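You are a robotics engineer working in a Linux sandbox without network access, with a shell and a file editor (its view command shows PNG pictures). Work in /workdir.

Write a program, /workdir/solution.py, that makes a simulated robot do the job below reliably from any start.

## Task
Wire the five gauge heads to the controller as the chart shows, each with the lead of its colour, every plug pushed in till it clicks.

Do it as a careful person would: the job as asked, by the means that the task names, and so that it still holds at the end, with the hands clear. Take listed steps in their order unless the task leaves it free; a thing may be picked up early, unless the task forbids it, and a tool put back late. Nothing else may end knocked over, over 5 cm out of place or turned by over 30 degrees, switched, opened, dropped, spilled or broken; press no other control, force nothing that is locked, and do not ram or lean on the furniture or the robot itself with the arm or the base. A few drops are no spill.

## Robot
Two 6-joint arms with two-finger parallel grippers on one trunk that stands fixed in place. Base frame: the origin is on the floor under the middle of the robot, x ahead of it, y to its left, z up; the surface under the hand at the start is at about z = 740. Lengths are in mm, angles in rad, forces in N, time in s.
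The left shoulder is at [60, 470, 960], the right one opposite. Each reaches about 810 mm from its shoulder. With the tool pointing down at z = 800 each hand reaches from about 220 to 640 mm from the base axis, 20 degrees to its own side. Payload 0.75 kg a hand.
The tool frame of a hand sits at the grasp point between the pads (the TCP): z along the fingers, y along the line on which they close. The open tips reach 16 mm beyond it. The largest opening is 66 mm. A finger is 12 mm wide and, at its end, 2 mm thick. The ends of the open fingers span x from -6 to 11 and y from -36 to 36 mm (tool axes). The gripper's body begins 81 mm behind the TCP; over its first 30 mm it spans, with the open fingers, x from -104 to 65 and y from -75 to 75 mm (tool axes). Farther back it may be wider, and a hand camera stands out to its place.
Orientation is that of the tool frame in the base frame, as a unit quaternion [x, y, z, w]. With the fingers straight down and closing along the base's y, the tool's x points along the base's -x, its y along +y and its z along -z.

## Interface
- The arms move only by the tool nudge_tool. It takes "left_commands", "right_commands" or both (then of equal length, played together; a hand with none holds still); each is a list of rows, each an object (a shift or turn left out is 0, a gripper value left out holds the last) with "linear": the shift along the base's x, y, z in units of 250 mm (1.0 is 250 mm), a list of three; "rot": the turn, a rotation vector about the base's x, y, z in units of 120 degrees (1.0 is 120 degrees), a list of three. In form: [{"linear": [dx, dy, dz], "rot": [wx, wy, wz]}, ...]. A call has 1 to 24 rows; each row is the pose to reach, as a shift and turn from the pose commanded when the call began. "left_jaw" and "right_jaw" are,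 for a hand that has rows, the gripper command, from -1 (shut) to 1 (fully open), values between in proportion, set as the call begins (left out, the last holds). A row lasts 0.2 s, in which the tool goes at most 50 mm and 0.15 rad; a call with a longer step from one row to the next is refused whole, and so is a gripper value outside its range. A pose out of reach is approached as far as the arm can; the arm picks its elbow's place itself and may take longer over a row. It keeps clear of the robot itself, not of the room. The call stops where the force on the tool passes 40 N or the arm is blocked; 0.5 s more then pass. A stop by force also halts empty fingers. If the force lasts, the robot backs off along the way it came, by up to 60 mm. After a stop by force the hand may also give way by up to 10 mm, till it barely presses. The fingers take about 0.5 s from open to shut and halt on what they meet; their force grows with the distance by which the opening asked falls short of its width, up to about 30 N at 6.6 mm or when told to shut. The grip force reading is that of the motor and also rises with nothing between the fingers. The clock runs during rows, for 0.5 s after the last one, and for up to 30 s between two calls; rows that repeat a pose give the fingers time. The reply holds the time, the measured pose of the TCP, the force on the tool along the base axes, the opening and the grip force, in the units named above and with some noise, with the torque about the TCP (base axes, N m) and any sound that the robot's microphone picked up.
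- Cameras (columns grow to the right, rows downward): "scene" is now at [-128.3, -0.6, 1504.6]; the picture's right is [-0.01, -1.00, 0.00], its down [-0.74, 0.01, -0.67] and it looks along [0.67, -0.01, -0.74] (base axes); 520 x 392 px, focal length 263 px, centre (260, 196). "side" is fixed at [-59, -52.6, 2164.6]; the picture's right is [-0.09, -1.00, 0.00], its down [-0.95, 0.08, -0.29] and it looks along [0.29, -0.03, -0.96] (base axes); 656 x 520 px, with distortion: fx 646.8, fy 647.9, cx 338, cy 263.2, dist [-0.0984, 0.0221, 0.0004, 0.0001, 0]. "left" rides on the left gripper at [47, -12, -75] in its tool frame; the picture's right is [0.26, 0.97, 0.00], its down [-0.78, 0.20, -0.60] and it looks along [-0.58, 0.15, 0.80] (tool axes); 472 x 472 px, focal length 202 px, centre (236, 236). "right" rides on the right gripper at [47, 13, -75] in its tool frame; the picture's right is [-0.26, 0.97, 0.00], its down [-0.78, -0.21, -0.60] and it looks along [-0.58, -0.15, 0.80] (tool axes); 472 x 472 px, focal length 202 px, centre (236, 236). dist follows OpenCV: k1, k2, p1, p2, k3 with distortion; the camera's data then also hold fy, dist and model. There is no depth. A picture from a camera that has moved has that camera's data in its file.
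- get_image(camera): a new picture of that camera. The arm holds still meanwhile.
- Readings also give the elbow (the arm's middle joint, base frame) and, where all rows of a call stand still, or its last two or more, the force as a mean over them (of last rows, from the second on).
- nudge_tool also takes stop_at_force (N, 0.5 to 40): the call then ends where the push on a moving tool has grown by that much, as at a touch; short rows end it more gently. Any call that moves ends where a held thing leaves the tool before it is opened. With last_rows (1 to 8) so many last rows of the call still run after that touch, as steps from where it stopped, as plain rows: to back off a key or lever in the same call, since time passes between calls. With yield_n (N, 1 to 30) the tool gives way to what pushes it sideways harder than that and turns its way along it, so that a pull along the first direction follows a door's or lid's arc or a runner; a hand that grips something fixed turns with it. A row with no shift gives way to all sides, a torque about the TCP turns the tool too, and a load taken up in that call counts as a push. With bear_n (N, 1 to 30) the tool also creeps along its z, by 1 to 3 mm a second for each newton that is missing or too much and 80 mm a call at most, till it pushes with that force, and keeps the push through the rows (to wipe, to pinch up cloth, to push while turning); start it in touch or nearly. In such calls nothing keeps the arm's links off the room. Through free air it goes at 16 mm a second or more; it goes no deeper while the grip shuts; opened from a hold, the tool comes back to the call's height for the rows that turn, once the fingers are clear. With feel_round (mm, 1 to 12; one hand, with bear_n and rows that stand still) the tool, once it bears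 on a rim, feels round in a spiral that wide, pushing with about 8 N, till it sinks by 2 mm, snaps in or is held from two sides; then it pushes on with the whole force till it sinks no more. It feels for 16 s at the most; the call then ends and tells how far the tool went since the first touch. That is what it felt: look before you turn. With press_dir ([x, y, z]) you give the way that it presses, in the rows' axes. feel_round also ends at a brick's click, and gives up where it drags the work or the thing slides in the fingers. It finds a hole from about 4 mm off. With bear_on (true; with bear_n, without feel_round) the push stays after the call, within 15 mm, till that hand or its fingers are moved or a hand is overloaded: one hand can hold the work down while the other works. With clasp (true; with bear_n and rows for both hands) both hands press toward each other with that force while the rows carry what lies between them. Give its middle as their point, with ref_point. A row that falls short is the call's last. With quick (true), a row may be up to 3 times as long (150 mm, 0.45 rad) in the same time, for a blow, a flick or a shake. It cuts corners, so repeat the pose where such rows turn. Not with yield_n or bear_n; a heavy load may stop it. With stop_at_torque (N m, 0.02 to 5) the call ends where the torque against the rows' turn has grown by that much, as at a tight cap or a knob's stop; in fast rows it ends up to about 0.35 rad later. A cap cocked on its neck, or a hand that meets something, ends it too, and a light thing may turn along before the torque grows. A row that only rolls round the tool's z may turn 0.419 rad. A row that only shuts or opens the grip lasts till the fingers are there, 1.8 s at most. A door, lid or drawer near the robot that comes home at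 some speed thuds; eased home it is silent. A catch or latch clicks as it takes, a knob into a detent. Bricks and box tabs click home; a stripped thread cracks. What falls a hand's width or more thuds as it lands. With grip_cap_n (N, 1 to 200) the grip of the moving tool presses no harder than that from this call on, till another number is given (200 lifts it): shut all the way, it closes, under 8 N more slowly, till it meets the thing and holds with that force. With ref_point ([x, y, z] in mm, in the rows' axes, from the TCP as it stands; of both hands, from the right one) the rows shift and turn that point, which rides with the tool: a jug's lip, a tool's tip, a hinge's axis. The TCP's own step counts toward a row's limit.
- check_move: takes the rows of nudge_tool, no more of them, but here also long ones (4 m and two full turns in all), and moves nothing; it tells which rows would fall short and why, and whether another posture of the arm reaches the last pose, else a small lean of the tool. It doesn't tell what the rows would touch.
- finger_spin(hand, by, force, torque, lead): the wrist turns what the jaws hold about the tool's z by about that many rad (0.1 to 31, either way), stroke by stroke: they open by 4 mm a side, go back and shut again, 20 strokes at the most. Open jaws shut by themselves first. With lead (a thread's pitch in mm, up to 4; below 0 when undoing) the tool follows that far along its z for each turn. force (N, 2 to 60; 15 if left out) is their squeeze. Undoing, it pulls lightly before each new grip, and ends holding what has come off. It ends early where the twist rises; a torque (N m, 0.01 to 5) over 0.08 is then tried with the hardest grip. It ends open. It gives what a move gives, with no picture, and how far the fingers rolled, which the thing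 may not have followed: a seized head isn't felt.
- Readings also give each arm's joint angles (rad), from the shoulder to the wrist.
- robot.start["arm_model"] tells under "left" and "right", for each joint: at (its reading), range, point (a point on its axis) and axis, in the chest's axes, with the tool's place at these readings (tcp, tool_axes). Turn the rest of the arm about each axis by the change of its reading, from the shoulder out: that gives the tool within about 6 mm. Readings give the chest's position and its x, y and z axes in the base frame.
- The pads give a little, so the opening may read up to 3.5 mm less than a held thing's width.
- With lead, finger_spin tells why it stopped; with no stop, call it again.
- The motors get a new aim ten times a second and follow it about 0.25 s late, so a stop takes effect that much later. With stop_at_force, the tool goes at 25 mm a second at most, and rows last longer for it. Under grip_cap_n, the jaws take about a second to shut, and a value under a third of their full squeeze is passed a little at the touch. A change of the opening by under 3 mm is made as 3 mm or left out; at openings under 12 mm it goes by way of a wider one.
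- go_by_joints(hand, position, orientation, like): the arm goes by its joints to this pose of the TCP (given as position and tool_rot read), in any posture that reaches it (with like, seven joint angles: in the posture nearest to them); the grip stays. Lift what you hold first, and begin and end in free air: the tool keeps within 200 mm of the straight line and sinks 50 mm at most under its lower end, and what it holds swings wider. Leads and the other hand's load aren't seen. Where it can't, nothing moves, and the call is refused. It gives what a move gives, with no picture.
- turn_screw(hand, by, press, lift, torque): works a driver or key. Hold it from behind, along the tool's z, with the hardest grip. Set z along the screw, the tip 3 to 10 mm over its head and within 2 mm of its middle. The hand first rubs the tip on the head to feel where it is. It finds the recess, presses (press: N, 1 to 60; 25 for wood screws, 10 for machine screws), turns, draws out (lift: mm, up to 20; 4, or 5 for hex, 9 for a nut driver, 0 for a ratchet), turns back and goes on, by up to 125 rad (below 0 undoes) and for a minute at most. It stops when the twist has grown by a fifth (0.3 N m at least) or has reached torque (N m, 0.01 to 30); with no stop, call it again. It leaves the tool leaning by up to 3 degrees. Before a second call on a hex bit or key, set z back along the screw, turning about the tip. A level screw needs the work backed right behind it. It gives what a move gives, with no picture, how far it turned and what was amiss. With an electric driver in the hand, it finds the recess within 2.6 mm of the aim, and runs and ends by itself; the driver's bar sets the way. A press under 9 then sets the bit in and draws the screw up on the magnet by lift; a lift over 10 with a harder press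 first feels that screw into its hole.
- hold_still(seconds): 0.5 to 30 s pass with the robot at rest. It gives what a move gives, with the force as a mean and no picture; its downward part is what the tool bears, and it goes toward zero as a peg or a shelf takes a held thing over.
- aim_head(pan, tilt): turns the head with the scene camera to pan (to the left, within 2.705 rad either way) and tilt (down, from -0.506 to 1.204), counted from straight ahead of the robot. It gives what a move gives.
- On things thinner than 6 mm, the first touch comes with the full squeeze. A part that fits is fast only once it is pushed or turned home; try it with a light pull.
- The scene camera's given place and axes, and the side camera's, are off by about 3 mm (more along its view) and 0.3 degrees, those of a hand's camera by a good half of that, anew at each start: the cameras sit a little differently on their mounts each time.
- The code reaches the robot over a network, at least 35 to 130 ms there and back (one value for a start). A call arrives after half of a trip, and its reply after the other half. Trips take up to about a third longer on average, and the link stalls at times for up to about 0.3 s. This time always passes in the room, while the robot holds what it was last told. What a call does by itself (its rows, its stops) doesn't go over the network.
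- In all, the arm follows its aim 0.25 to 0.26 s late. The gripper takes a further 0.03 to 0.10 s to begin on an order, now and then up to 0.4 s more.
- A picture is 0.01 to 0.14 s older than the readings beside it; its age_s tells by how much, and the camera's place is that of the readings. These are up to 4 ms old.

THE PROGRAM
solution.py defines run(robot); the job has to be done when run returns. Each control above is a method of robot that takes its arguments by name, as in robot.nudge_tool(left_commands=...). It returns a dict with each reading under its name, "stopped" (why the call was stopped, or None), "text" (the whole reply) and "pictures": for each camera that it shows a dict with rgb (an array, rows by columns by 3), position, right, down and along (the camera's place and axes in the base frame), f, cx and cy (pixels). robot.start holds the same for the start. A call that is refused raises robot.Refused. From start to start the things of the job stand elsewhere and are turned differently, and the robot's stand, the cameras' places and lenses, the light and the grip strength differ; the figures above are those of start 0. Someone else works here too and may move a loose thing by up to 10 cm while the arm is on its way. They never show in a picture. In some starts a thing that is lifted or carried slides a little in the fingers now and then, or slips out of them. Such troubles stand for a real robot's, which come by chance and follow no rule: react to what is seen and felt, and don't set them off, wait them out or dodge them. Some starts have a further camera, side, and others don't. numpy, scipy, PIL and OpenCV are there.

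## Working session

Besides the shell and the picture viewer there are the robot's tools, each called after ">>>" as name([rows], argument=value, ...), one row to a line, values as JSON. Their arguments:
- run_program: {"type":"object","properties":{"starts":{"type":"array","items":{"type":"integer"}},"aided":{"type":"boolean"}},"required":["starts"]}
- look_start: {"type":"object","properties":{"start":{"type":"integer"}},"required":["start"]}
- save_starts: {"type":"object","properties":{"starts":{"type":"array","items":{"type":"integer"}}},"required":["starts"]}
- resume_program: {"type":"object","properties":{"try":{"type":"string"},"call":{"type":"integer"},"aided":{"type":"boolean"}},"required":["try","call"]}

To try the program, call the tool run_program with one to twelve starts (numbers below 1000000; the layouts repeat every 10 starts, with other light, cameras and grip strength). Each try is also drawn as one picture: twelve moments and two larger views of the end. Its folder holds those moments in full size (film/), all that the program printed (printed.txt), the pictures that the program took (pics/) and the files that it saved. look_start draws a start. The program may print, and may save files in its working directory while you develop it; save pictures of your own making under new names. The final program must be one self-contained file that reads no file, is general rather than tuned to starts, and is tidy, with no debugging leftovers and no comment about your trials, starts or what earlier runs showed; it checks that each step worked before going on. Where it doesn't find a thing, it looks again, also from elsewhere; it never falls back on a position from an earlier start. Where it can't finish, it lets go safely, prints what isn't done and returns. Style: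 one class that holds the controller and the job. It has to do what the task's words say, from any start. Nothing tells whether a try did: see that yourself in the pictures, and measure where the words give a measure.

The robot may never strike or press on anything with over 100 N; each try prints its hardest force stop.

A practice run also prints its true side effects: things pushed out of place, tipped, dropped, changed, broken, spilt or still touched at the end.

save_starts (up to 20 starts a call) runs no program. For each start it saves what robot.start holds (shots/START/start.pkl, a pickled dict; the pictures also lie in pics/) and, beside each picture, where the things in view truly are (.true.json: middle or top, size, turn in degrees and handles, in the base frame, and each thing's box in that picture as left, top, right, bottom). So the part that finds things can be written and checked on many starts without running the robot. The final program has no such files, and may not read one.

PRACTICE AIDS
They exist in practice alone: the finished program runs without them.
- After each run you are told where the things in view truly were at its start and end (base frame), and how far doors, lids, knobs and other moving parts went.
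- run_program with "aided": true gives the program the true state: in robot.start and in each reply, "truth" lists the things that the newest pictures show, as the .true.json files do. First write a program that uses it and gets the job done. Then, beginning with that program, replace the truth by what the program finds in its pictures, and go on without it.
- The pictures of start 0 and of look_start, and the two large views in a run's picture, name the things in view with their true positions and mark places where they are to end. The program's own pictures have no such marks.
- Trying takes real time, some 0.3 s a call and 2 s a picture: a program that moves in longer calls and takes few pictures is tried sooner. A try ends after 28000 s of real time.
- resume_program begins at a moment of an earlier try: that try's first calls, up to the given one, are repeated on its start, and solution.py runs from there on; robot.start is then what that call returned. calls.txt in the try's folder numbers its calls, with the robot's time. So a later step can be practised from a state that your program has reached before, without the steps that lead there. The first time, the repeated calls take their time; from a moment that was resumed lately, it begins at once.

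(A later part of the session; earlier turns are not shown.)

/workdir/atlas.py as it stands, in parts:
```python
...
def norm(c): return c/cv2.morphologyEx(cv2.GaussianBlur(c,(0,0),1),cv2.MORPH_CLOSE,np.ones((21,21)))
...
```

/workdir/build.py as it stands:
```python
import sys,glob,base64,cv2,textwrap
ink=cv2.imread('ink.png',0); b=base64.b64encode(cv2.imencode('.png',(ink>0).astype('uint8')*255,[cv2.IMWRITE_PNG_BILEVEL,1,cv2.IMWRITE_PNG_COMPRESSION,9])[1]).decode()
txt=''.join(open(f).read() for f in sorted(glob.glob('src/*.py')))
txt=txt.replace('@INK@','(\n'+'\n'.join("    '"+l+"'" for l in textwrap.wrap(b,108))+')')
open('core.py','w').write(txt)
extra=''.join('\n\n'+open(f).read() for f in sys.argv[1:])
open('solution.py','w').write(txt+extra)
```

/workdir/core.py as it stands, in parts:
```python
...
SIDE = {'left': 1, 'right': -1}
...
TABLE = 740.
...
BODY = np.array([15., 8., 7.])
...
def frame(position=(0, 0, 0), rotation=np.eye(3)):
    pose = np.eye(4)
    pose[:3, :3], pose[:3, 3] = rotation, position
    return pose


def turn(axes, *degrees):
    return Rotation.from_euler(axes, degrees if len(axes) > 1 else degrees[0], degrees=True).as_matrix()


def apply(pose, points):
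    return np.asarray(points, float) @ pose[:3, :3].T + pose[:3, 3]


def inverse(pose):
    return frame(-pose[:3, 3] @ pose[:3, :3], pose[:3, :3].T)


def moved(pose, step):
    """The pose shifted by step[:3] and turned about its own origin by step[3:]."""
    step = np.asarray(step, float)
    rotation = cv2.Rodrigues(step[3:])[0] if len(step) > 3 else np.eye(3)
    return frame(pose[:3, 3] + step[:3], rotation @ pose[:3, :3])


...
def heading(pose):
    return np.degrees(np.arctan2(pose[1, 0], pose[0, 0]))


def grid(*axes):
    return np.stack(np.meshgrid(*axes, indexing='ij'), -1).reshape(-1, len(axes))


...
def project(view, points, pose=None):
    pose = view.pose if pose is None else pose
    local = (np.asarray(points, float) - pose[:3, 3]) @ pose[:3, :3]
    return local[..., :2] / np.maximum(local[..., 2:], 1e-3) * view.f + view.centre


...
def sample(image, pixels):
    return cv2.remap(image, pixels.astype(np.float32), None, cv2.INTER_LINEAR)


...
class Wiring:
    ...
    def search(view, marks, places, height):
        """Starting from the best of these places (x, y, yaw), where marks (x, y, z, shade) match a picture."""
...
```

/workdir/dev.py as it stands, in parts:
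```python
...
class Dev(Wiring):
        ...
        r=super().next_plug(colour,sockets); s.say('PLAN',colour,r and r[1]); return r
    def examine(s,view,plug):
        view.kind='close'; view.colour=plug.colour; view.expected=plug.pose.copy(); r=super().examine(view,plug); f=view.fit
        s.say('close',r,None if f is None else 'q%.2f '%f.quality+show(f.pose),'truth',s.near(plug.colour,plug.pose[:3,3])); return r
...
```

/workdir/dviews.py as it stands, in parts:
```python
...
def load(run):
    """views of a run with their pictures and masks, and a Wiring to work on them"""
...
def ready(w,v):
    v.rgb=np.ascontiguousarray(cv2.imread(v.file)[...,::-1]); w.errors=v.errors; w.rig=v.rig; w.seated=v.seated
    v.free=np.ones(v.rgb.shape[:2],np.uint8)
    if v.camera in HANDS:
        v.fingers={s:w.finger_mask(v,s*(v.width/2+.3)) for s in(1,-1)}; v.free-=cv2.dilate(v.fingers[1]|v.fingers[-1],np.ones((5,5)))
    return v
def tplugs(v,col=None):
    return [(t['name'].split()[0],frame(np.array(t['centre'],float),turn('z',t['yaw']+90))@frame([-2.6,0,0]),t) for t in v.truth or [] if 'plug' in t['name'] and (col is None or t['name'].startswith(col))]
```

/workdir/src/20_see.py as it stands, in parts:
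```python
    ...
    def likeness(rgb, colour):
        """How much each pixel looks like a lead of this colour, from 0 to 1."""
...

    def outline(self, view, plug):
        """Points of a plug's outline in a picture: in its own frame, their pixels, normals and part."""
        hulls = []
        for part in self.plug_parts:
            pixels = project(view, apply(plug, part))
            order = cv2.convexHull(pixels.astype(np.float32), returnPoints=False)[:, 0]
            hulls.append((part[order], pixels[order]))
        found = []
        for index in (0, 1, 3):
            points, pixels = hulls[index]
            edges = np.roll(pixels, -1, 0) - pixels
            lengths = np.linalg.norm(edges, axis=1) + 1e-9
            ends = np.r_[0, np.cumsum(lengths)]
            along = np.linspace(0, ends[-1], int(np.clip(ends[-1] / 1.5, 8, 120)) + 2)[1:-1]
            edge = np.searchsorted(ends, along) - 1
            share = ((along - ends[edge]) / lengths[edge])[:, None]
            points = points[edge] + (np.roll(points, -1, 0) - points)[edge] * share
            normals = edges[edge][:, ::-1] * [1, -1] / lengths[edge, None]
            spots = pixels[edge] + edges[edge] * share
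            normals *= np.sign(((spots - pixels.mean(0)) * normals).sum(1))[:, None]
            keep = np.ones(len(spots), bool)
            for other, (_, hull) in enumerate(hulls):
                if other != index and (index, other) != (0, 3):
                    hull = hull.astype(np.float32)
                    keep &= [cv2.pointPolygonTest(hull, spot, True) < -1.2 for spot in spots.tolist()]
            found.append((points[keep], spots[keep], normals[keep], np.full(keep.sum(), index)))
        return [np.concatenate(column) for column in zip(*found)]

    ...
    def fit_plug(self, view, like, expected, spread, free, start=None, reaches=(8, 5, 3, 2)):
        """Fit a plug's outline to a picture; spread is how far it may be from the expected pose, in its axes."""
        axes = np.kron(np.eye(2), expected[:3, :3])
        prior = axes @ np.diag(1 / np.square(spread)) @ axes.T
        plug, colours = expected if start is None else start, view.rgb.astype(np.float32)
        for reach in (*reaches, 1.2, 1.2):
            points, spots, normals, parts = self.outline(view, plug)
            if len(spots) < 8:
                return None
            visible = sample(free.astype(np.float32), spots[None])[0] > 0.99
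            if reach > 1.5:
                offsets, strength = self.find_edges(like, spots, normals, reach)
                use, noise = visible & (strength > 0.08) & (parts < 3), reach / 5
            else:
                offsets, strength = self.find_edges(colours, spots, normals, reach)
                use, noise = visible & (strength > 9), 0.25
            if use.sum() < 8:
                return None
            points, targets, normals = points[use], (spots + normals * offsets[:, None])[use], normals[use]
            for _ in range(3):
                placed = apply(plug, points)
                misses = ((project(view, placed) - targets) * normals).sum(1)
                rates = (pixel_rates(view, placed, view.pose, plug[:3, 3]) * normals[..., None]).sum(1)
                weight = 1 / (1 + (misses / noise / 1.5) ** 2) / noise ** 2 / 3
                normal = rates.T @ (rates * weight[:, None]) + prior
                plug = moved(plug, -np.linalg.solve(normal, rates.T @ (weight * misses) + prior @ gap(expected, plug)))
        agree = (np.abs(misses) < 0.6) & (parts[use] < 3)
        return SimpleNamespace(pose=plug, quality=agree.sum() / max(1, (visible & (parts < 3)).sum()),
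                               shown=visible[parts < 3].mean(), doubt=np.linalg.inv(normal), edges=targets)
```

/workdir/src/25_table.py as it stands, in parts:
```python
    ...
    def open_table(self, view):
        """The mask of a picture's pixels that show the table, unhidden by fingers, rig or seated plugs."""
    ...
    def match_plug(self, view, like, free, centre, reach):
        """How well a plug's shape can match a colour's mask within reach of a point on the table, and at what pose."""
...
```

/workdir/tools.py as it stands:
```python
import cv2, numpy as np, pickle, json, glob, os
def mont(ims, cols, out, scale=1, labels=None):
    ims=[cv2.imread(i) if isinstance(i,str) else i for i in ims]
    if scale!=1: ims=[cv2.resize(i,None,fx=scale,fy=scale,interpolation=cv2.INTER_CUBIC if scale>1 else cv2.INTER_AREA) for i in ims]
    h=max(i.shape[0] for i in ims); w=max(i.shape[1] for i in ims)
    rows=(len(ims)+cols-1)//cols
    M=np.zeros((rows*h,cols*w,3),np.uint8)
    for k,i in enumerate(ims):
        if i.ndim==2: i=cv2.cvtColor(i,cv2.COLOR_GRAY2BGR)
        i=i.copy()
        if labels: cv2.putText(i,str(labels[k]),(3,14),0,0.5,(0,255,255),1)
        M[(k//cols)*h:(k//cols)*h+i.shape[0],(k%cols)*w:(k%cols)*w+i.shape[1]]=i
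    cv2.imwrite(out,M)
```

View /workdir/tmp/a.png

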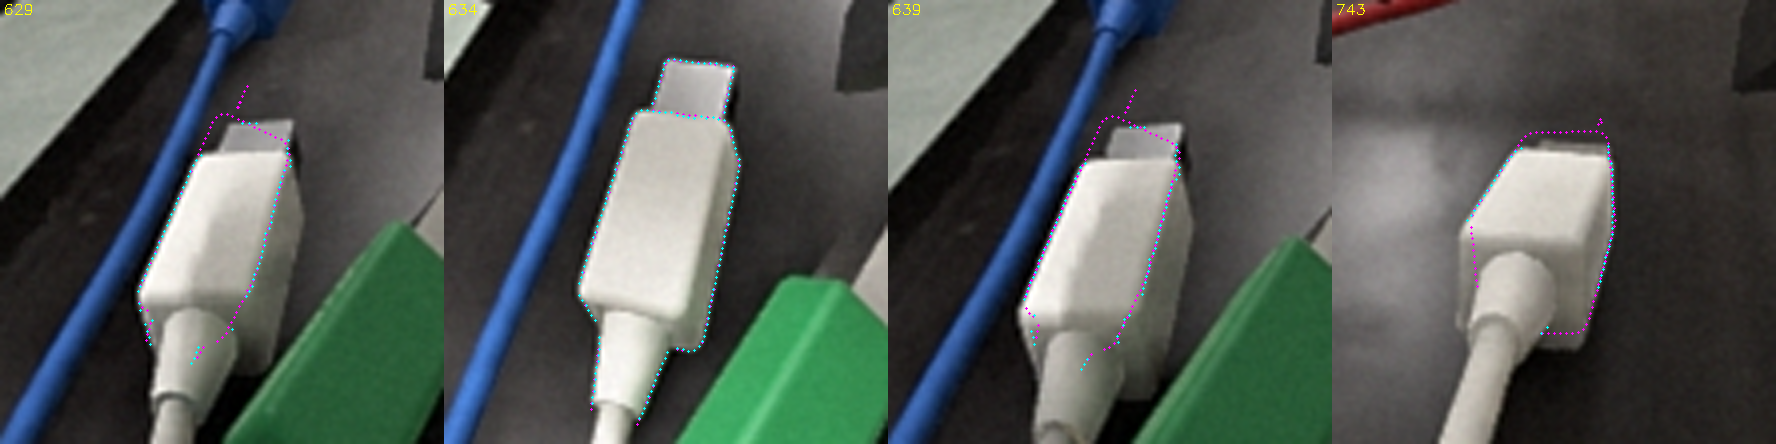

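```bash
cd /workdir; python - <<'E'
import re
s=open('src/25_table.py').read()
i=s.index('    def examine(')
s=s[:i]+'''    def slide_outline(self, view, slopes, start):
        """Of the poses near one on the table, that whose outline lies best on a picture's falling edges."""
        best = (-1, start)
        shifts = grid(np.arange(-24, 9), np.arange(-6, 6.1, 0.75), [0]) @ turn('z', heading(start)).T
        for yaw in np.radians([0, 4, -4, 8, -8, 13, -13]):
            pose = moved(start, [0, 0, 0, 0, 0, yaw])
            points, _, normals, parts = self.outline(view, pose)
            slope = sample(slopes, project(view, apply(pose, points) + shifts[:, None]))
            fall = np.maximum(-(slope * normals).sum(2), 0)
            merits = (np.minimum(fall / 0.12, 1) * (fall / (np.linalg.norm(slope, axis=2) + 1e-6)) ** 6).mean(1)
            best = max(best, (merits.max(), moved(pose, shifts[merits.argmax()])), key=lambda pair: pair[0])
        return best[1]

    def examine(self, view, plug):
        """Correct a loose plug's pose, roll and pitch from a close picture; tell whether it shows there."""
        def resting(roll):
            return TABLE + 2.1 + np.abs([np.sin(roll), np.cos(roll)]) @ (BODY[1:] - 2.1)

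        free, shade = self.open_table(view), self.shade(view.rgb, plug.colour)
        score, flat = self.match_plug(view, self.likeness(view.rgb, plug.colour), free, plug.pose[:3, 3], 25)
        slopes = np.dstack(np.gradient(cv2.GaussianBlur(shade, (0, 0), 0.9))[::-1]) * free[..., None]
        sight, fits = flat[:3, 3] - view.pose[:3, 3], []
        for roll, raised in grid(np.radians([0, 30, -30, 60, -60, 90]), [1, 7]) if score > 0.4 else ():
            start = moved(flat, sight / sight[2] * (resting(roll) + raised - flat[2, 3]))
            start = self.slide_outline(view, slopes, start @ frame(rotation=turn('x', np.degrees(roll))))
            fit = self.fit_plug(view, shade, start, [10, 10, 6, .2, .15, .15], free, reaches=(3, 2))
            if fit is not None:
                yaw, pitch, roll = Rotation.from_matrix(fit.pose[:3, :3]).as_euler('ZYX')
                height = fit.pose[2, 3] - resting(roll)
                merit = fit.quality - 0.01 * abs(height - 1) - 0.05 * (abs(roll) > 0.3)
                fits.append((merit, height, np.degrees([yaw, pitch, roll]), fit))
                if merit > 0.95:
                    break
        merit, height, angles, view.fit = max(fits, key=lambda fit: fit[0], default=(0, 0, 0, None))
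        if merit + score < 1.05:
            return False
        plug.pose = frame([*view.fit.pose[:2, 3], TABLE + BODY[2] + np.clip(0.8 * height - 1.5, 0, 25)], turn('z', angles[0]))
        plug.pitch, plug.roll = angles[1], (angles[2] + 90) % 180 - 90
        return True
'''
open('src/25_table.py','w').write(s)
s=open('src/20_see.py').read()
s=s.replace('''    def outline(self, view, plug):''','''    def shade(self, rgb, colour):
        """A picture that falls off at the edge of a plug of this colour, also where a white one lies in shadow."""
        if colour == 'white':
            return cv2.GaussianBlur(rgb.astype(np.float32), (0, 0), 0.6).min(2) / 60
        return self.likeness(rgb, colour)

    def outline(self, view, plug):''')
open('src/20_see.py','w').write(s)
E
python build.py dev.py
cat > t33.py <<'E'
import sys,time,copy
from dviews import *
Q=[]
for r in sys.argv[1:]:
    w,V=load(r.split('/')[-1])
    for v in V:
        if getattr(v,'kind','')=='close':
            ready(w,v); old=v.fit; p=SimpleNamespace(colour=v.colour,pose=v.expected.copy()); t=time.time(); ok=w.examine(v,p); t=time.time()-t; f=v.fit
            T=tplugs(v,v.colour)
            if not T: continue
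            tr=min(T,key=lambda t:np.linalg.norm(t[1][:3,3]-p.pose[:3,3])); q0=0 if old is None else old.quality; q=0 if f is None else f.quality
            Q.append((q0,q,t))
            roll0=0 if old is None else (np.degrees(Rotation.from_matrix(old.pose[:3,:3]).as_euler('ZYX')[2])+90)%180-90
            if not ok or q<.8 or q<q0-.07 or (abs((p.roll-roll0+90)%180-90)>10 and q0>.8):
                print(r[-3:],v.n,v.colour,ok,'q %.2f -> %.2f'%(q0,q),'roll %.0f -> %.0f'%(roll0,getattr(p,'roll',0)),'err',apply(inverse(p.pose),tr[1][:3,3]).round(1),tr[2]['foot_top_z'],tr[2]['tilt'])
print(len(Q),np.mean(Q,0),(np.array(Q)<.8).sum(0))
E
(python t33.py runs/013_start10[0-3] > tmp/o1 & python t33.py runs/013_start10[4-9] > tmp/o2; wait; cat tmp/o1 tmp/o2)
```

```text
101 302 yellow True q 0.85 -> 0.94 roll 10 -> -71 err [5.7 1.3 1.2] [740.0, 760.0] 90
101 630 green True q 0.68 -> 0.69 roll 0 -> -0 err [0.5 1.5 0. ] [740.0, 754.0] 90
101 686 green True q 0.73 -> 0.72 roll -0 -> -0 err [-1.4  1.3  0. ] [740.0, 754.0] 90
101 712 green True q 0.68 -> 0.78 roll -66 -> -21 err [-0.4  0.1  5. ] [744.0, 768.0] 96
101 718 green False q 0.23 -> 0.59 roll 85 -> 0 err [-5.5  0.5  9. ] [744.0, 768.0] 96
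101 753 green True q 0.71 -> 0.72 roll -21 -> -20 err [-1.2  0.1  5.5] [744.0, 768.0] 96
101 758 green False q 0.00 -> 0.00 roll 0 -> 0 err [-33.4 -61.4  -2.3] [739.0, 756.0] 87
101 1041 white True q 0.71 -> 0.75 roll -2 -> 84 err [-0.   1.  -1.3] [740.0, 754.0] 90
101 1194 yellow True q 0.73 -> 0.74 roll 37 -> 37 err [ 1.4 -2.   3.2] [740.0, 761.0] 90
101 1248 yellow True q 0.73 -> 0.70 roll 1 -> -0 err [1.5 1.3 0. ] [740.0, 754.0] 90
101 1498 yellow False q 0.00 -> 0.00 roll 0 -> 0 err [-5.9 -1.5  2. ] [737.0, 761.0] 79
101 1612 yellow True q 0.53 -> 0.62 roll -3 -> -2 err [0.  0.9 2.7] [737.0, 764.0] 75
101 1774 yellow True q 0.58 -> 0.77 roll 87 -> -87 err [-4.1  0.6  1. ] [740.0, 756.0] 90
101 1833 yellow True q 0.63 -> 0.77 roll 88 -> -88 err [-3.1  0.5  1. ] [740.0, 756.0] 90
101 1838 yellow True q 0.59 -> 0.70 roll 86 -> 89 err [ 0.1 -0.1  1. ] [740.0, 756.0] 90
101 1897 yellow True q 0.60 -> 0.67 roll -87 -> 82 err [1.7 0.5 1. ] [740.0, 756.0] 90
101 1954 yellow True q 0.53 -> 0.79 roll 87 -> -88 err [-2.6  0.3  1. ] [740.0, 756.0] 90
101 2499 yellow True q 0.70 -> 0.78 roll -61 -> -39 err [ 7.7 -1.2  0.3] [740.0, 761.0] 90
101 2545 yellow True q 0.76 -> 0.76 roll -39 -> -40 err [ 7.2 -1.2  0.6] [740.0, 761.0] 90
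101 2624 yellow True q 0.82 -> 0.87 roll -10 -> 16 err [6.  0.7 2.5] [736.0, 775.0] 112
102 825 yellow True q 0.53 -> 0.62 roll 15 -> -61 err [-23.4  -1.5  11. ] [737.0, 779.0] 60
102 835 yellow True q 1.00 -> 0.79 roll 76 -> 68 err [-2.1 -5.7  6.2] [737.0, 779.0] 60
102 1196 yellow True q 1.00 -> 0.66 roll 60 -> 55 err [-1.9 -4.1  4.7] [736.0, 772.0] 73
102 1239 yellow True q 1.00 -> 0.69 roll 60 -> 61 err [ 0.1 -3.9  3.9] [736.0, 772.0] 73
102 1282 yellow True q 1.00 -> 0.93 roll 60 -> 60 err [ 0.4 -3.9  3.4] [736.0, 772.0] 73
184 [0.88523327 0.91785695 0.67914612] [39 22 95]
104 168 green True q 0.80 -> 0.80 roll -1 -> -1 err [-5.7  0.4  0. ] [740.0, 754.0] 90
104 484 yellow True q 0.82 -> 0.87 roll 2 -> -48 err [6.3 2.2 5. ] [739.0, 764.0] 85
104 829 white True q 0.65 -> 0.71 roll 4 -> 1 err [-17.7   1.6   0. ] [740.0, 754.0] 90
104 954 yellow True q 0.49 -> 0.75 roll 8 -> -39 err [4.7 0.7 3.7] [739.0, 765.0] 84
104 1082 yellow True q 0.77 -> 0.77 roll -32 -> -32 err [ 3.5 -2.5  4.2] [739.0, 764.0] 84
104 1129 yellow True q 0.99 -> 0.72 roll -1 -> -1 err [2.8 0.8 1.7] [736.0, 768.0] 70
104 1441 yellow True q 0.56 -> 0.75 roll 0 -> -90 err [-0.3  0.3  1.7] [737.0, 765.0] 77
104 1465 yellow False q 0.20 -> 0.41 roll 14 -> 0 err [-3.6 -2.7  6. ] [737.0, 769.0] 72
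104 1475 yellow True q 0.46 -> 0.59 roll -4 -> 0 err [-12.  -0.   6.] [737.0, 769.0] 72
104 1485 yellow True q 0.28 -> 0.55 roll 12 -> 4 err [10.   0.2  6. ] [737.0, 769.0] 72
104 1501 yellow True q 0.81 -> 1.00 roll 2 -> -90 err [-0.9  0.1  0.4] [737.0, 769.0] 72
105 672 yellow True q 0.79 -> 0.78 roll 0 -> -2 err [-8.1 -1.8 -0.8] [740.0, 754.0] 90
106 360 yellow True q 0.88 -> 0.94 roll 11 -> -68 err [ 3.3 -2.   2.8] [740.0, 760.0] 90
107 567 white True q 0.67 -> 0.78 roll 2 -> -0 err [-3.2 -5.7  1. ] [737.0, 762.0] 78
242 [0.89043257 0.94220087 0.61982318] [ 48  11 156]
```

```bash
cd /workdir; python - <<'E'
s=open('src/25_table.py').read()
a=s.index("        for roll, raised in grid(np.radians")
b=s.index("        merit, height, angles, view.fit")
s=s[:a]+'''        for raised, pitch in ((1, 0), (4, 14), (7, 0), (4, -12)) if score > 0.4 else ():
            for roll in (plug.roll, *np.arange(-60, 91, 30)):
                start = moved(flat, sight / sight[2] * (resting(np.radians(roll)) + raised - flat[2, 3]))
                start = self.slide_outline(view, slopes, start @ frame(rotation=turn('YX', pitch, roll)))
                fit = self.fit_plug(view, shade, start, [10, 10, 6, .2, .15, .15], free, reaches=(3, 2))
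                if fit is not None:
                    angles = Rotation.from_matrix(fit.pose[:3, :3]).as_euler('ZYX')
                    height = fit.pose[2, 3] - resting(angles[2])
                    merit = fit.quality + 0.15 * fit.nose - 0.01 * abs(height - 1) - 0.05 * (abs(angles[2]) > 0.3)
                    fits.append((merit, height, np.degrees(angles), fit))
                    if merit > 0.95:
                        break
            if any(fit[0] > 0.85 for fit in fits):
                break
'''+s[b:]
s=s.replace("if merit + score < 1.05:","if merit + score < 1.1:")
open('src/25_table.py','w').write(s)
s=open('src/20_see.py').read()
a=s.index("        agree = (np.abs(misses)")
s=s[:a]+'''        agree = np.abs(misses) < 0.6
        quality, nose = (agree[part[use]].sum() / max(1, (visible & part).sum()) for part in (parts < 3, parts == 3))
        return SimpleNamespace(pose=plug, quality=quality, nose=nose, shown=visible[parts < 3].mean(), edges=targets)
'''
open('src/20_see.py','w').write(s)
E
grep -n "\.doubt" src/*.py | head; python build.py dev.py; sed -i 's/pose=v.expected.copy())/pose=v.expected.copy(),roll=0)/' t33.py
(python t33.py runs/013_start10[0-3] > tmp/o1 & python t33.py runs/013_start10[4-9] > tmp/o2; wait; cat tmp/o1 tmp/o2)
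```

```text
src/20_see.py:191:        self.doubt = np.linalg.inv(normal)
src/20_see.py:200:        doubt = change @ self.doubt @ change.T + 4 * scatter
101 302 yellow True q 0.85 -> 0.94 roll 10 -> -71 err [5.7 1.3 1.2] [740.0, 760.0] 90
101 630 green True q 0.68 -> 0.69 roll 0 -> -0 err [0.5 1.5 0. ] [740.0, 754.0] 90
101 686 green True q 0.73 -> 0.72 roll -0 -> -0 err [-1.4  1.3  0. ] [740.0, 754.0] 90
101 712 green True q 0.68 -> 0.79 roll -66 -> -21 err [-0.5  0.1  5. ] [744.0, 768.0] 96
101 718 green False q 0.23 -> 0.50 roll 85 -> 0 err [-5.5  0.5  9. ] [744.0, 768.0] 96
101 753 green True q 0.71 -> 0.72 roll -21 -> -20 err [-1.2  0.1  5.5] [744.0, 768.0] 96
101 758 green False q 0.00 -> 0.00 roll 0 -> 0 err [-33.4 -61.4  -2.3] [739.0, 756.0] 87
101 1041 white True q 0.71 -> 0.71 roll -2 -> -1 err [-13.5   0.7   0. ] [740.0, 754.0] 90
101 1248 yellow True q 0.73 -> 0.70 roll 1 -> -0 err [1.5 1.4 0. ] [740.0, 754.0] 90
101 1498 yellow False q 0.00 -> 0.00 roll 0 -> 0 err [-5.9 -1.5  2. ] [737.0, 761.0] 79
101 1612 yellow True q 0.53 -> 0.62 roll -3 -> -2 err [0.  0.9 2.7] [737.0, 764.0] 75
101 1774 yellow True q 0.58 -> 0.72 roll 87 -> 85 err [0.2 0.  1. ] [740.0, 756.0] 90
101 1833 yellow True q 0.63 -> 0.72 roll 88 -> 85 err [-0.2  0.2  1. ] [740.0, 756.0] 90
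101 1838 yellow True q 0.59 -> 0.72 roll 86 -> 85 err [-2.1  0.   1. ] [740.0, 756.0] 90
101 1897 yellow True q 0.60 -> 0.67 roll -87 -> 82 err [1.7 0.5 1. ] [740.0, 756.0] 90
101 1954 yellow True q 0.53 -> 0.73 roll 87 -> 86 err [ 0.1 -0.   1. ] [740.0, 756.0] 90
101 2499 yellow True q 0.70 -> 0.78 roll -61 -> -39 err [ 7.7 -1.2  0.3] [740.0, 761.0] 90
101 2578 yellow True q 0.69 -> 0.80 roll -47 -> -38 err [ 8.1 -1.   0.6] [740.0, 761.0] 90
101 2624 yellow True q 0.82 -> 0.86 roll -10 -> 16 err [5.9 0.7 2.6] [736.0, 775.0] 112
102 825 yellow True q 0.53 -> 0.79 roll 15 -> -11 err [-12.   -4.8  10. ] [737.0, 779.0] 60
102 1282 yellow True q 1.00 -> 0.93 roll 60 -> 60 err [ 0.4 -3.9  3.4] [736.0, 772.0] 73
184 [0.88523327 0.92125393 0.49934548] [ 39  18 158]
104 168 green True q 0.80 -> 0.80 roll -1 -> -1 err [-5.7  0.4  0. ] [740.0, 754.0] 90
104 484 yellow True q 0.82 -> 0.85 roll 2 -> -38 err [ 2.7 -0.1  4.2] [739.0, 764.0] 85
104 829 white True q 0.65 -> 0.73 roll 4 -> 2 err [-17.4   1.6   0. ] [740.0, 754.0] 90
104 954 yellow True q 0.49 -> 0.75 roll 8 -> -39 err [4.7 0.7 3.7] [739.0, 765.0] 84
104 1082 yellow True q 0.77 -> 0.76 roll -32 -> -32 err [ 3.4 -2.5  4.2] [739.0, 764.0] 84
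104 1441 yellow True q 0.56 -> 0.75 roll 0 -> -90 err [-0.3  0.3  1.7] [737.0, 765.0] 77
104 1465 yellow False q 0.20 -> 0.45 roll 14 -> 0 err [-3.6 -2.7  6. ] [737.0, 769.0] 72
104 1475 yellow True q 0.46 -> 0.64 roll -4 -> -90 err [-0.5 -0.4  1.8] [737.0, 769.0] 72
104 1485 yellow True q 0.28 -> 0.55 roll 12 -> 3 err [9.6 0.2 6. ] [737.0, 769.0] 72
104 1501 yellow True q 0.81 -> 1.00 roll 2 -> -90 err [-0.9  0.1  0.4] [737.0, 769.0] 72
105 672 yellow True q 0.79 -> 0.79 roll 0 -> 1 err [-8.2 -1.9 -1.1] [740.0, 754.0] 90
106 360 yellow True q 0.88 -> 0.93 roll 11 -> -69 err [ 3.4 -2.   2.5] [740.0, 760.0] 90
242 [0.89043257 0.94218941 0.34755595] [ 48   9 223]
```

```bash
cd /workdir; cat > t34.py <<'E'
import sys,time,copy
from dviews import *
ims=[]
for a in sys.argv[1:]:
    r,n=a.split(','); w,V=load(r); v=[v for v in V if v.n==int(n)][0]; ready(w,v)
    p=SimpleNamespace(colour=v.colour,pose=v.expected.copy(),roll=0); w.examine(v,p); f=v.fit
    tr=min(tplugs(v,v.colour),key=lambda t:np.linalg.norm(t[1][:3,3]-p.pose[:3,3]))
    g=w.fit_plug(v,w.shade(v.rgb,v.colour),tr[1]@frame([3.5,0,0]),[10,10,6,.2,.15,.15],w.open_table(v),reaches=(5,3,2))
    for q in (f,g):
        u=project(v,tr[1][:3,3]); im=cv2.resize(cv2.getRectSubPix(v.rgb[...,::-1].copy(),(101,121),tuple(map(float,u))),None,fx=4.5,fy=4.5,interpolation=cv2.INTER_CUBIC)
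        for e in w.outline(v,q.pose)[1]: cv2.circle(im,tuple(((e-u+[50.5,60.5])*4.5).astype(int)),1,(255,0,255),-1)
        ims.append(im); print(a,q.quality,q.nose)
mont(ims,4,'tmp/a.png')
E
python t34.py 013_start104,829 013_start101,1041
```

```text
013_start104,829 0.7317073170731707 0.0
013_start104,829 0.7678571428571429 0.9545454545454546
013_start101,1041 0.7066666666666667 0.0
013_start101,1041 0.8686868686868687 0.8421052631578947
```

View /workdir/tmp/a.png

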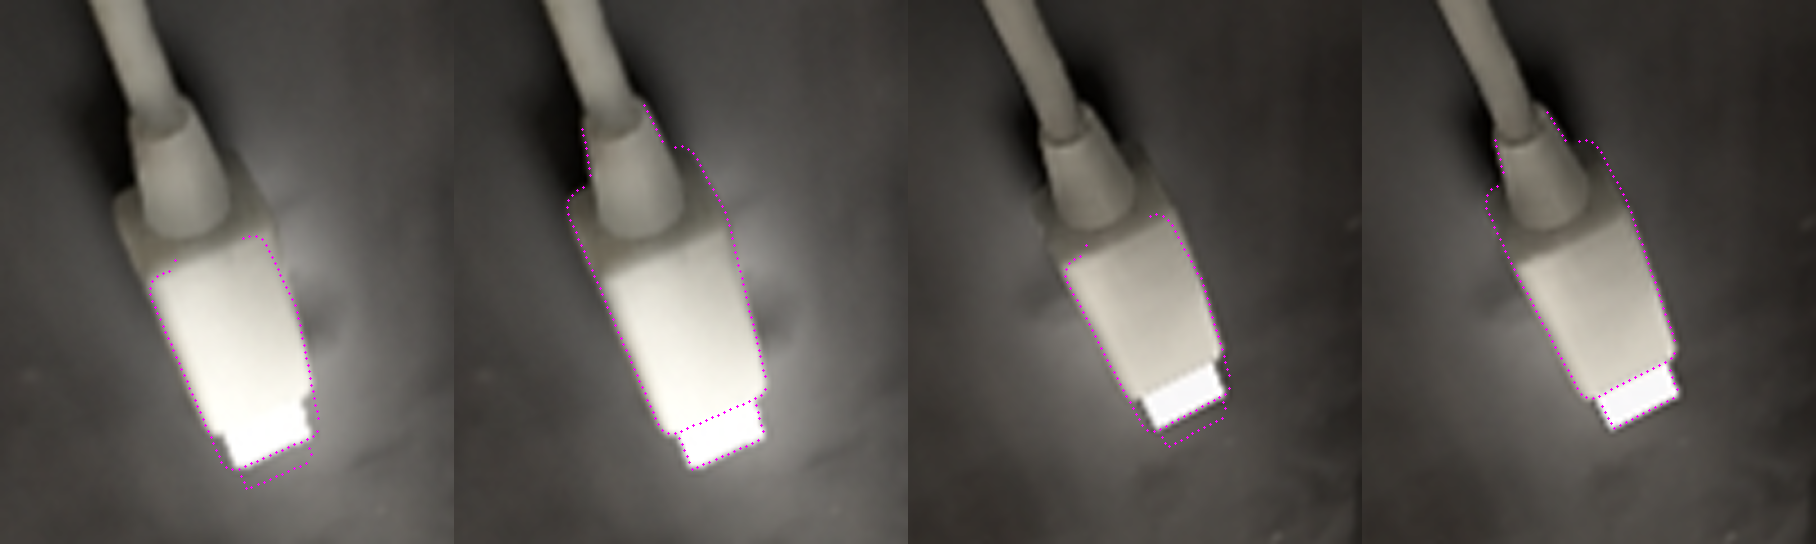

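```bash
cd /workdir; python - <<'E'
s=open('src/25_table.py').read()
s=s.replace("np.arange(-24, 9)","np.arange(-12, 7)")
s=s.replace("for raised, pitch in ((1, 0), (4, 14), (7, 0), (4, -12)) if score > 0.4 else ():","for back, raised, pitch in ((0, 1, 0), (15, 1, 0), (0, 4, 14), (0, 7, 0), (0, 4, -12)) if score > 0.4 else ():")
s=s.replace("start @ frame(rotation=turn('YX', pitch, roll))","start @ frame([-back, 0, 0], turn('YX', pitch, roll))")
open('src/25_table.py','w').write(s)
E
python build.py dev.py
(python t33.py runs/013_start10[0-3] > tmp/o1 & python t33.py runs/013_start10[4-9] > tmp/o2; wait; cat tmp/o1 tmp/o2 | grep -e white -e "^[0-9]* \[" -e "^10[0235-9]"); grep -h "\] held" runs/013_start*/log.txt | awk '{print $5}' | sort | uniq -c | head -24 | tr '\n' ' '
```

```text
101 1041 white True q 0.71 -> 0.71 roll -2 -> -1 err [-13.5   0.7   0. ] [740.0, 754.0] 90
102 825 yellow True q 0.53 -> 0.79 roll 15 -> -11 err [-12.   -4.8  10. ] [737.0, 779.0] 60
102 1282 yellow True q 1.00 -> 0.93 roll 60 -> 60 err [ 0.4 -3.9  3.4] [736.0, 772.0] 73
184 [0.88523327 0.92140245 0.40561914] [ 39  18 157]
104 829 white True q 0.65 -> 0.75 roll 4 -> 2 err [-5.1  1.7  0. ] [740.0, 754.0] 90
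105 672 yellow True q 0.79 -> 0.79 roll 0 -> 1 err [-8.2 -1.9 -1.1] [740.0, 754.0] 90
106 360 yellow True q 0.88 -> 0.93 roll 11 -> -69 err [ 3.4 -2.   2.5] [740.0, 760.0] 90
242 [0.89043257 0.94168906 0.29126029] [ 48   9 225]
      1 None       1 q0.23       1 q0.31       1 q0.33       1 q0.37       2 q0.50       2 q0.51       2 q0.54       1 q0.55       3 q0.56       1 q0.57       1 q0.58       4 q0.60       2 q0.61       4 q0.62       3 q0.63       1 q0.64       2 q0.65       3 q0.66       3 q0.67       2 q0.68       4 q0.69       1 q0.70       2 q0.71 
```

```bash
cd /workdir; python - <<'E'
import re,glob
for f in sorted(glob.glob('runs/013_start*/log.txt')):
    col=None;seq=[]
    for l in open(f):
        if '] PLAN' in l: col=' '.join(l.split()[4:6]); seq=[]
        if '] held' in l:
            m=re.search(r'q(\S+) tip \[(.*?)\] tilt (\S+)',l); n=l.split()[0][1:]
            seq.append((n,float(m[1]),m[2],m[3]) if m else (n,0,'',''))
        if ('PLACE' in l or 'CLICKED' in l or 'MISSED' in l) and seq:
            if min(s[1] for s in seq)<.7: print(f[14:17],col,l.split()[3],' | '.join(f'{s[0]} q{s[1]} {s[2]} t{s[3]}' for s in seq))
            seq=[]
E
```

```text
100 white CH3 CLICKED 550 q0.58 -5.2  0.2 -1.6 t42.8 | 555 q0.56 -0.1  0.2 -1.2 t36.2 | 558 q1.0  7.2 -0.1 -1.9 t35.0
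101 yellow CH1 PLACE 163 q0.67 3.7 0.4 3.  t-20.7
101 green CH5 PLACE 661 q0.65  4.7 -0.3 -2.8 t7.6
101 green CH5 CLICKED 783 q0.82 -4.8  0.7  2.4 t37.3 | 788 q0.69 -3.6  0.5  2.2 t36.8 | 791 q0.67 -4.6  0.7  2.5 t36.8
101 white E PLACE 932 q0.64 -1.1  1.   1.  t8.4
101 white CH3 PLACE 1049 q0.61 2.9 0.3 3.1 t34.3 | 1053 q0.89 10.5 -1.  -0.  t29.6
101 white CH3 CLICKED 1074 q0.69 -4.6  0.  -1.1 t35.6 | 1078 q0.56 -5.7  0.1 -1.  t36.9 | 1081 q0.89 -0.3  0.1 -1.1 t35.8
101 yellow CH1 MISSED 1255 q0.62 -2.5 -0.3  2.6 t35.1 | 1260 q0.67 -3.8 -0.5  3.3 t34.8 | 1263 q0.72 -1.5 -0.1  1.9 t36.6
101 yellow CH1 MISSED 1302 q0.63 -3.8 -0.6  3.4 t34.1 | 1306 q0.65 0.8 0.3 0.8 t37.4
101 yellow CH1 MISSED 1323 q0.81 -0.9 -0.2  1.8 t36.5 | 1326 q0.66 -0.5 -0.2  1.5 t36.8
101 yellow CH1 MISSED 1344 q0.68 -1.9 -0.4  2.4 t35.5 | 1347 q0.69 -0.2 -0.1  1.4 t35.8
101 yellow CH1 MISSED 1363 q0.68 -2.5 -0.6  2.7 t35.9 | 1366 q0.66 -1.7 -0.3  2.3 t35.5
101 red A MISSED 1971 q0.31  1.8  0.5 -0.7 t41.5 | 1975 q0.37 -1.2 -0.   0.1 t39.3 | 1978 q0.33  0.2  0.3 -0.8 t37.7
101 red A MISSED 2012 q0.57 6.7 0.6 0.2 t34.6 | 2015 q0.51 6.3 0.2 0.6 t34.5
101 red A MISSED 2045 q0.54 5.6 0.  0.7 t32.6 | 2048 q0.5  5.4 -1.1  3.3 t39.5
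101 red A MISSED 2081 q0.61  3.  -1.5  2.9 t34.9 | 2084 q0.55  4.7 -1.4  3.8 t41.5
101 red A PLACE 2117 q0.69 -1.4 -2.6  5.9 t49.4
102 white CH3 CLICKED 638 q0.6  0.3 -0.6  0.3 t30.6 | 642 q0.86  3.6 -0.9 -1.  t28.6 | 645 q1.0  3.8 -0.5  0.4 t34.3
104 white CH3 PLACE 836 q0.6  8.   0.5 -1.7 t34.5 | 840 q0.71 16.8 -1.1 -6.9 t25.1
104 yellow CH1 PLACE 1450 q0.54 -2.8  0.2 10.3 t20.9
105 white CH3 CLICKED 464 q0.6 -12.2   1.8   3.7 t37.3 | 468 q0.84 -0.7 -0.3 -0.2 t29.7 | 471 q0.98 -0.1 -0.1  0.4 t35.3
106 green CH5 PLACE 134 q0.62  2.3 -0.  -0.2 t4.1
106 white CH3 MISSED 686 q0.66 -8.1  2.5  3.1 t48.5 | 690 q0.56 -13.2   2.3   3.8 t49.5 | 693 q0.6 -11.3   2.3   4.5 t46.9
106 white CH3 PLACE 725 q0.5 -6.   2.8  5.4 t40.8 | 728 q0.62 9.8 0.1 0.3 t38.3
107 yellow CH1 PLACE 139 q0.51 7.6 0.8 0.5 t-32.2
107 white CH3 PLACE 549 q0.63 6.9 0.3 0.4 t39.2 | 553 q0.75 17.5 -1.2 -4.6 t28.3
109 yellow CH1 PLACE 137 q0.63  3.5 -0.1  6.5 t19.0
109 white CH3 CLICKED 1050 q0.23 -4.7 -0.   5.6 t50.9 | 1054 q0.62 -3.9  0.8  3.  t50.0 | 1058 q1.0 -4.8  0.7  3.1 t49.4
```

```bash
cd /workdir; cat > t35.py <<'E'
import sys,time,copy
from dviews import *
Q=[]
for r in sorted(glob.glob('runs/013_start*')):
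    w,V=load(r.split('/')[-1])
    for v in V:
        if getattr(v,'kind','')=='held' and v.colour=='white':
            ready(w,v); old=v.fit; free=1-cv2.dilate(v.fingers[-SIDE[v.camera]],np.ones((5,5))); s=f'{r[-3:]} {v.n} old {0 if old is None else old.quality:.2f}'; q=[0 if old is None else old.quality]
            for img,reaches in ((w.likeness(v.rgb,'white'),(8,5,3,2)),(w.shade(v.rgb,'white'),(8,5,3,2)),(w.shade(v.rgb,'white'),(5,3,2))):
                best=None
                for along,pitch in ((0,0),(-5,0),(5,0),(0,12),(0,-12),(-10,0),(10,0),(-15,0)):
                    st=v.expected@frame([along,0,0],turn('y',pitch))
                    f=w.fit_plug(v,img,v.expected,[8,1.5,4,.04,.15,.03],free,st,reaches)
                    if f is not None and (best is None or f.quality>best.quality): best=f
                g=inverse(best.pose)@v.tool; q.append(best.quality)
                s+=f' | q{best.quality:.2f} n{best.nose:.1f} {apply(g,[0,0,16.5]).round(1)} t{np.degrees(np.arctan2(g[0,2],-g[2,2])):.0f}'
            Q.append(q)
            if min(q)<.8: print(s)
print(len(Q),np.mean(Q,0),(np.array(Q)<.8).sum(0))
E
python t35.py
```

```text
100 550 old 0.58 | q0.63 n0.0 [-6.  -0.3 -2.8] t47 | q0.81 n0.0 [ 6.8 -0.6 -3.8] t31 | q0.81 n0.0 [ 7.  -0.7 -3.8] t30
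100 555 old 0.56 | q0.61 n0.1 [ 6.9 -0.7 -3.4] t31 | q0.87 n0.1 [ 7.2 -0.8 -3.6] t31 | q1.00 n1.0 [ 7.2 -0.1 -1.9] t35
101 932 old 0.64 | q0.64 n0.0 [-1.3  1.1  1.3] t8 | q0.71 n1.0 [ 8.2  0.  -2.2] t20 | q0.72 n1.0 [ 8.2  0.  -2.2] t20
101 956 old 0.74 | q0.96 n1.0 [ 2.6  0.2 -1.7] t20 | q0.96 n1.0 [ 2.6  0.2 -1.7] t20 | q0.96 n1.0 [ 2.6  0.2 -1.7] t20
101 1049 old 0.61 | q0.65 n0.2 [3.7 0.2 2.8] t34 | q0.67 n0.3 [3.7 0.2 2.8] t34 | q0.89 n1.0 [ 9.7 -0.   2.4] t35
101 1074 old 0.69 | q0.69 n0.0 [-4.7  0.  -1.1] t36 | q0.97 n1.0 [-0.1 -0.  -1.3] t36 | q0.97 n1.0 [-0.1 -0.  -1.3] t36
101 1078 old 0.56 | q0.68 n0.0 [-8.7 -1.3 -3. ] t46 | q0.87 n0.0 [-0.2 -0.3 -1.7] t32 | q0.87 n0.0 [-0.2 -0.3 -1.7] t32
102 638 old 0.60 | q0.94 n1.0 [ 3.  -0.4  0.8] t34 | q0.94 n1.0 [ 3.  -0.4  0.8] t34 | q0.94 n1.0 [ 3.  -0.4  0.8] t34
104 764 old 0.75 | q0.97 n0.6 [-5.2  0.4 -0.7] t18 | q0.97 n1.0 [-3.9  0.1 -2.2] t21 | q0.97 n1.0 [-3.9  0.1 -2.2] t21
104 836 old 0.60 | q0.72 n1.0 [14.6  0.4 -1.9] t33 | q0.94 n1.0 [16.7  0.1 -2.9] t32 | q0.94 n1.0 [16.7  0.1 -2.9] t32
104 840 old 0.71 | q0.97 n0.1 [17.4  0.  -2.3] t34 | q0.88 n1.0 [17.2 -0.2 -3. ] t32 | q0.88 n1.0 [17.2 -0.2 -3. ] t32
105 464 old 0.60 | q0.74 n0.2 [-1.3 -0.   0.4] t32 | q0.94 n0.8 [-0.5 -0.   0.3] t36 | q0.94 n0.8 [-0.5 -0.   0.3] t36
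106 650 old 0.77 | q0.77 n0.0 [-5.6 -0.6 -3.7] t51 | q0.88 n0.0 [ 9.  -0.5 -4.5] t31 | q0.88 n0.0 [ 9.  -0.5 -4.5] t31
106 686 old 0.66 | q0.66 n0.0 [-8.8  2.8  3.4] t48 | q0.76 n0.1 [17.2 -0.6 -3.6] t29 | q0.79 n0.2 [17.1 -0.6 -3.6] t29
106 690 old 0.56 | q0.59 n0.3 [9.5 0.3 0.6] t38 | q0.67 n0.0 [-24.5   3.9   4.3] t52 | q0.65 n0.0 [-24.1   3.9   4.2] t52
106 693 old 0.60 | q0.60 n0.0 [-11.2   2.3   4.5] t47 | q0.62 n0.0 [-4.   0.3  2.1] t50 | q0.64 n0.0 [-4.2  0.3  2.2] t50
106 725 old 0.50 | q0.58 n0.3 [9.8 0.1 0.4] t39 | q0.59 n0.2 [11.7 -0.1 -0.3] t36 | q0.71 n0.0 [13.4  0.5  1.5] t41
106 728 old 0.62 | q0.99 n1.0 [18.1 -0.3 -0.7] t36 | q0.99 n1.0 [18.1 -0.3 -0.7] t36 | q0.59 n0.1 [11.4 -0.1 -0.2] t37
107 549 old 0.63 | q0.60 n0.0 [7.3 0.3 0.3] t39 | q0.98 n1.0 [17.2 -0.3 -1.2] t34 | q0.98 n1.0 [17.2 -0.3 -1.2] t34
107 553 old 0.75 | q0.99 n1.0 [17.6 -0.4 -1.2] t34 | q0.99 n1.0 [17.6 -0.4 -1.2] t34 | q0.99 n1.0 [17.6 -0.4 -1.2] t34
107 600 old 0.76 | q0.79 n0.0 [-3.5  0.  -1.7] t46 | q0.88 n0.0 [-2.8 -0.1 -1.8] t46 | q0.88 n0.0 [-2.8 -0.1 -1.8] t46
109 1050 old 0.23 | q0.24 n0.0 [0.  0.  5.3] t49 | q0.65 n0.0 [-5.   0.6  2.9] t46 | q0.53 n0.0 [-4.4  0.8  2.2] t43
109 1054 old 0.62 | q0.61 n0.0 [-4.   0.8  3.1] t50 | q0.63 n0.0 [-4.   0.8  3.1] t50 | q0.63 n0.0 [-4.   0.8  3.1] t50
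89 [0.8625488  0.90178089 0.925204   0.92957248] [23 17  8  8]
```

```bash
cd /workdir; sed -n '/^\[315 /,/^\[398 /p' runs/013_start105/log.txt | grep -v survey | cut -c1-250; sed -n '/^\[120 /,/^\[138 /p' runs/013_start105/log.txt | grep -v survey | cut -c1-200;  sed -n '/^\[623 /,/^\[704 /p' runs/013_start105/log.txt | grep -v survey | grep -e option -e grip -e close | cut -c1-200
```

```text
[315 t370 r739]   option red CH2 [ 359. -224.  747.] -86 roll 0 right direct tilt 35 lean 0 along 4 high 0 flip 0 cost 0.0 room 49.4
[315 t370 r739] PLAN red CH2
[319 t377 r750] close True q0.89 [ 359.2 -225.3  748.7] [-87.   -0.2   0.8] truth [(array([ 353.9, -226.4,  747. ]), -87.0, 90, [740.0, 754.0])]
[325 t384 r761] grip right 0 -> 14.8 at [ 359.7 -218.7  759.7] F [0.9, 3.4, -1.8]
[328 t387 r771] held q0.94 tip [ 0.6  1.2 -1.2] tilt 33.8 yaxis [-0.01  1.    0.01] w 14.8
[332 t392 r788] rig right n 10 jump [-0.12 -0.31 -0.07] [-0.03  0.   -0.03] misfit 0.8 loc-glob [0.1  0.33 0.01]
[332 t392 r788] held q0.83 tip [ 3.2  0.6 -2.5] tilt 34.2 yaxis [-0.02  1.   -0.  ] w 14.8
[335 t394 r794] rig right n 6 jump [-0.02 -0.25  0.17] [-0.01 -0.01 -0.01] misfit 0.8 loc-glob [ 0.01  0.23 -0.17]
[335 t394 r794] held q0.88 tip [ 4.   0.5 -3.2] tilt 36.4 yaxis [-0.02  1.    0.03] w 14.8
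[351 t408 r824] STOP stopped (right hand): the force on the tool passed its limit at 40 N (the readings are fro [array([378., 409., 984.]), array([494., -18., 806.])]
[354 t410 r829] STOP stopped (right hand): the force on the tool passed its limit at 40 N (the readings are fro [array([378., 409., 984.]), array([495., -18., 806.])]
[357 t412 r833] STOP stopped (right hand): the force on the tool passed its limit at 40 N (the readings are fro [array([378., 409., 984.]), array([496., -18., 806.])]
[358 t413 r835] MISSED [0.  0.5] -6.1 -4.3(0.4,1.1) | -1.7(0.3,0.7) -1.5(0.4,0.6) -0.1(0.1,0.6) 0.4(0.0,0.6) 2.2 2.9 3.4 3.6 4.2S 4.3 4.5 4.7S 4.7 4.9 5.6S 5.4
[362 t417 r847] rig right n 10 jump [-0.23 -0.    0.17] [-0.06 -0.05  0.04] misfit 1.5 loc-glob [ 0.11 -0.03 -0.29]
[362 t417 r847] held q0.75 tip [ 2.7  0.5 -2.5] tilt 34.4 yaxis [-0.01  1.   -0.  ] w 14.8
[365 t420 r853] rig right n 7 jump [-0.06 -0.08 -0.13] [-0.01  0.02 -0.01] misfit 0.5 loc-glob [0.07 0.1  0.14]
[365 t420 r853] held q0.87 tip [ 3.1  0.4 -2.7] tilt 34.6 yaxis [-0.  1. -0.] w 14.8
[385 t436 r887] CLICKED [0.  0.5] -8.6 -5.4 | -1.4(0.4,-0.1) -1.0(0.6,0.2) 0.7(0.4,0.1) 1.5(0.1,0.1) 1.6 3.9 4.7 4.7 5.6 5.7 6.1 8.7! 10.3 10.1
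[386 t437 r889] grip right 27 -> 26.8 at [499.9 -17.6 806.1] F [0.4, 0.2, -1.2]
[387 t439 r890] SEATED 5 C D CH5 A CH2
[120 t147 r274]   option yellow CH1 [ 505. -253.  747.] -98 roll 0 right move tilt 10 lean 28 along 10 high 0 flip 1 cost 19.9 room 9.7
[120 t147 r274] PLAN yellow CH1
[130 t161 r297] close True q0.81 [ 501.3 -254.5  751.5] [-98.6  -2.6   0.5] truth [(array([ 498.3, -251.4,  747. ]), 263.0, 90, [740.0, 754.0])]
[133 t165 r303] grip right 0 -> 0.0 at [ 492.3 -265.2  766.2] F [-9.6, -4.7, 6.8]
[134 t166 r304] grip right 25 -> 25.0 at [ 493.8 -265.2  766.7] F [-2.9, -1.7, 5.6]
[623 t700 r1392]   option yellow CH1 [ 515. -302.  747.] -46 roll 0 right move tilt 35 lean 21 along -36 high 0 flip 0 cost 28.0 room 8.2
[633 t718 r1422] close True q0.94 [ 512.3 -300.9  749.3] [-45.8   0.3  -0.8] truth [(array([ 508.2, -302.1,  747. ]), -46.0, 90, [740.0, 754.0])]
[639 t725 r1448] grip right 0 -> 0.0 at [ 474.2 -272.3  761.7] F [4.0, 3.7, -1.5]
[640 t726 r1453] grip right 19 -> 19.0 at [ 474.3 -272.1  762. ] F [4.6, 2.9, -8.1]
[644 t732 r1466]   option yellow CH1 [ 514. -304.  747.] -46 roll 0 right move tilt 35 lean 21 along -36 high 0 flip 0 cost 33.6 room 9.1
[654 t750 r1491] close True q0.96 [ 512.6 -301.2  749.1] [-46.    0.2  -0.4] truth [(array([ 508.2, -302.1,  747. ]), -46.0, 90, [740.0, 754.0])]
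[657 t754 r1503] grip right 0 -> 0.0 at [ 476.6 -271.1  761.4] F [-6.9, -5.1, 5.8]
[658 t755 r1509] grip right 19 -> 18.2 at [ 479.  -268.8  763.2] F [-4.6, -2.5, 7.0]
[662 t761 r1523]   option yellow CH1 [ 500. -315.  747.] -52 roll 0 right move tilt 21 lean 28 along 10 high 3 flip 1 cost 27.0 room 3.7
[672 t780 r1554] close True q0.79 [ 500.8 -318.5  750.3] [-54.   -3.1   0.3] truth [(array([ 494.4, -313. ,  747. ]), -52.0, 90, [740.0, 754.0])]
[676 t785 r1561] grip right 0 -> 0.0 at [ 501.4 -337.   767.8] F [-0.3, -0.7, 3.4]
[677 t786 r1563] grip right 25 -> 25.0 at [ 501.2 -336.1  767.4] F [4.0, -0.4, 4.4]
[681 t793 r1573]   option yellow CH1 [ 502. -314.  747.] -51 roll 0 right move tilt 28 lean 7 along -36 high 0 flip 0 cost 43.0 room 8.1
[691 t809 r1599] close True q0.97 [ 500.6 -310.5  749.7] [-51.4   2.9   1.3] truth [(array([ 495.4, -312. ,  747. ]), -51.0, 90, [740.0, 754.0])]
[695 t814 r1616] grip right 0 -> 2.6 at [ 471.8 -278.3  759.7] F [0.2, 0.4, 4.0]
[700 t822 r1656] grip right 30 -> 29.6 at [354.3 -87.8 763.2] F [-4.6, -7.6, 7.0]
```

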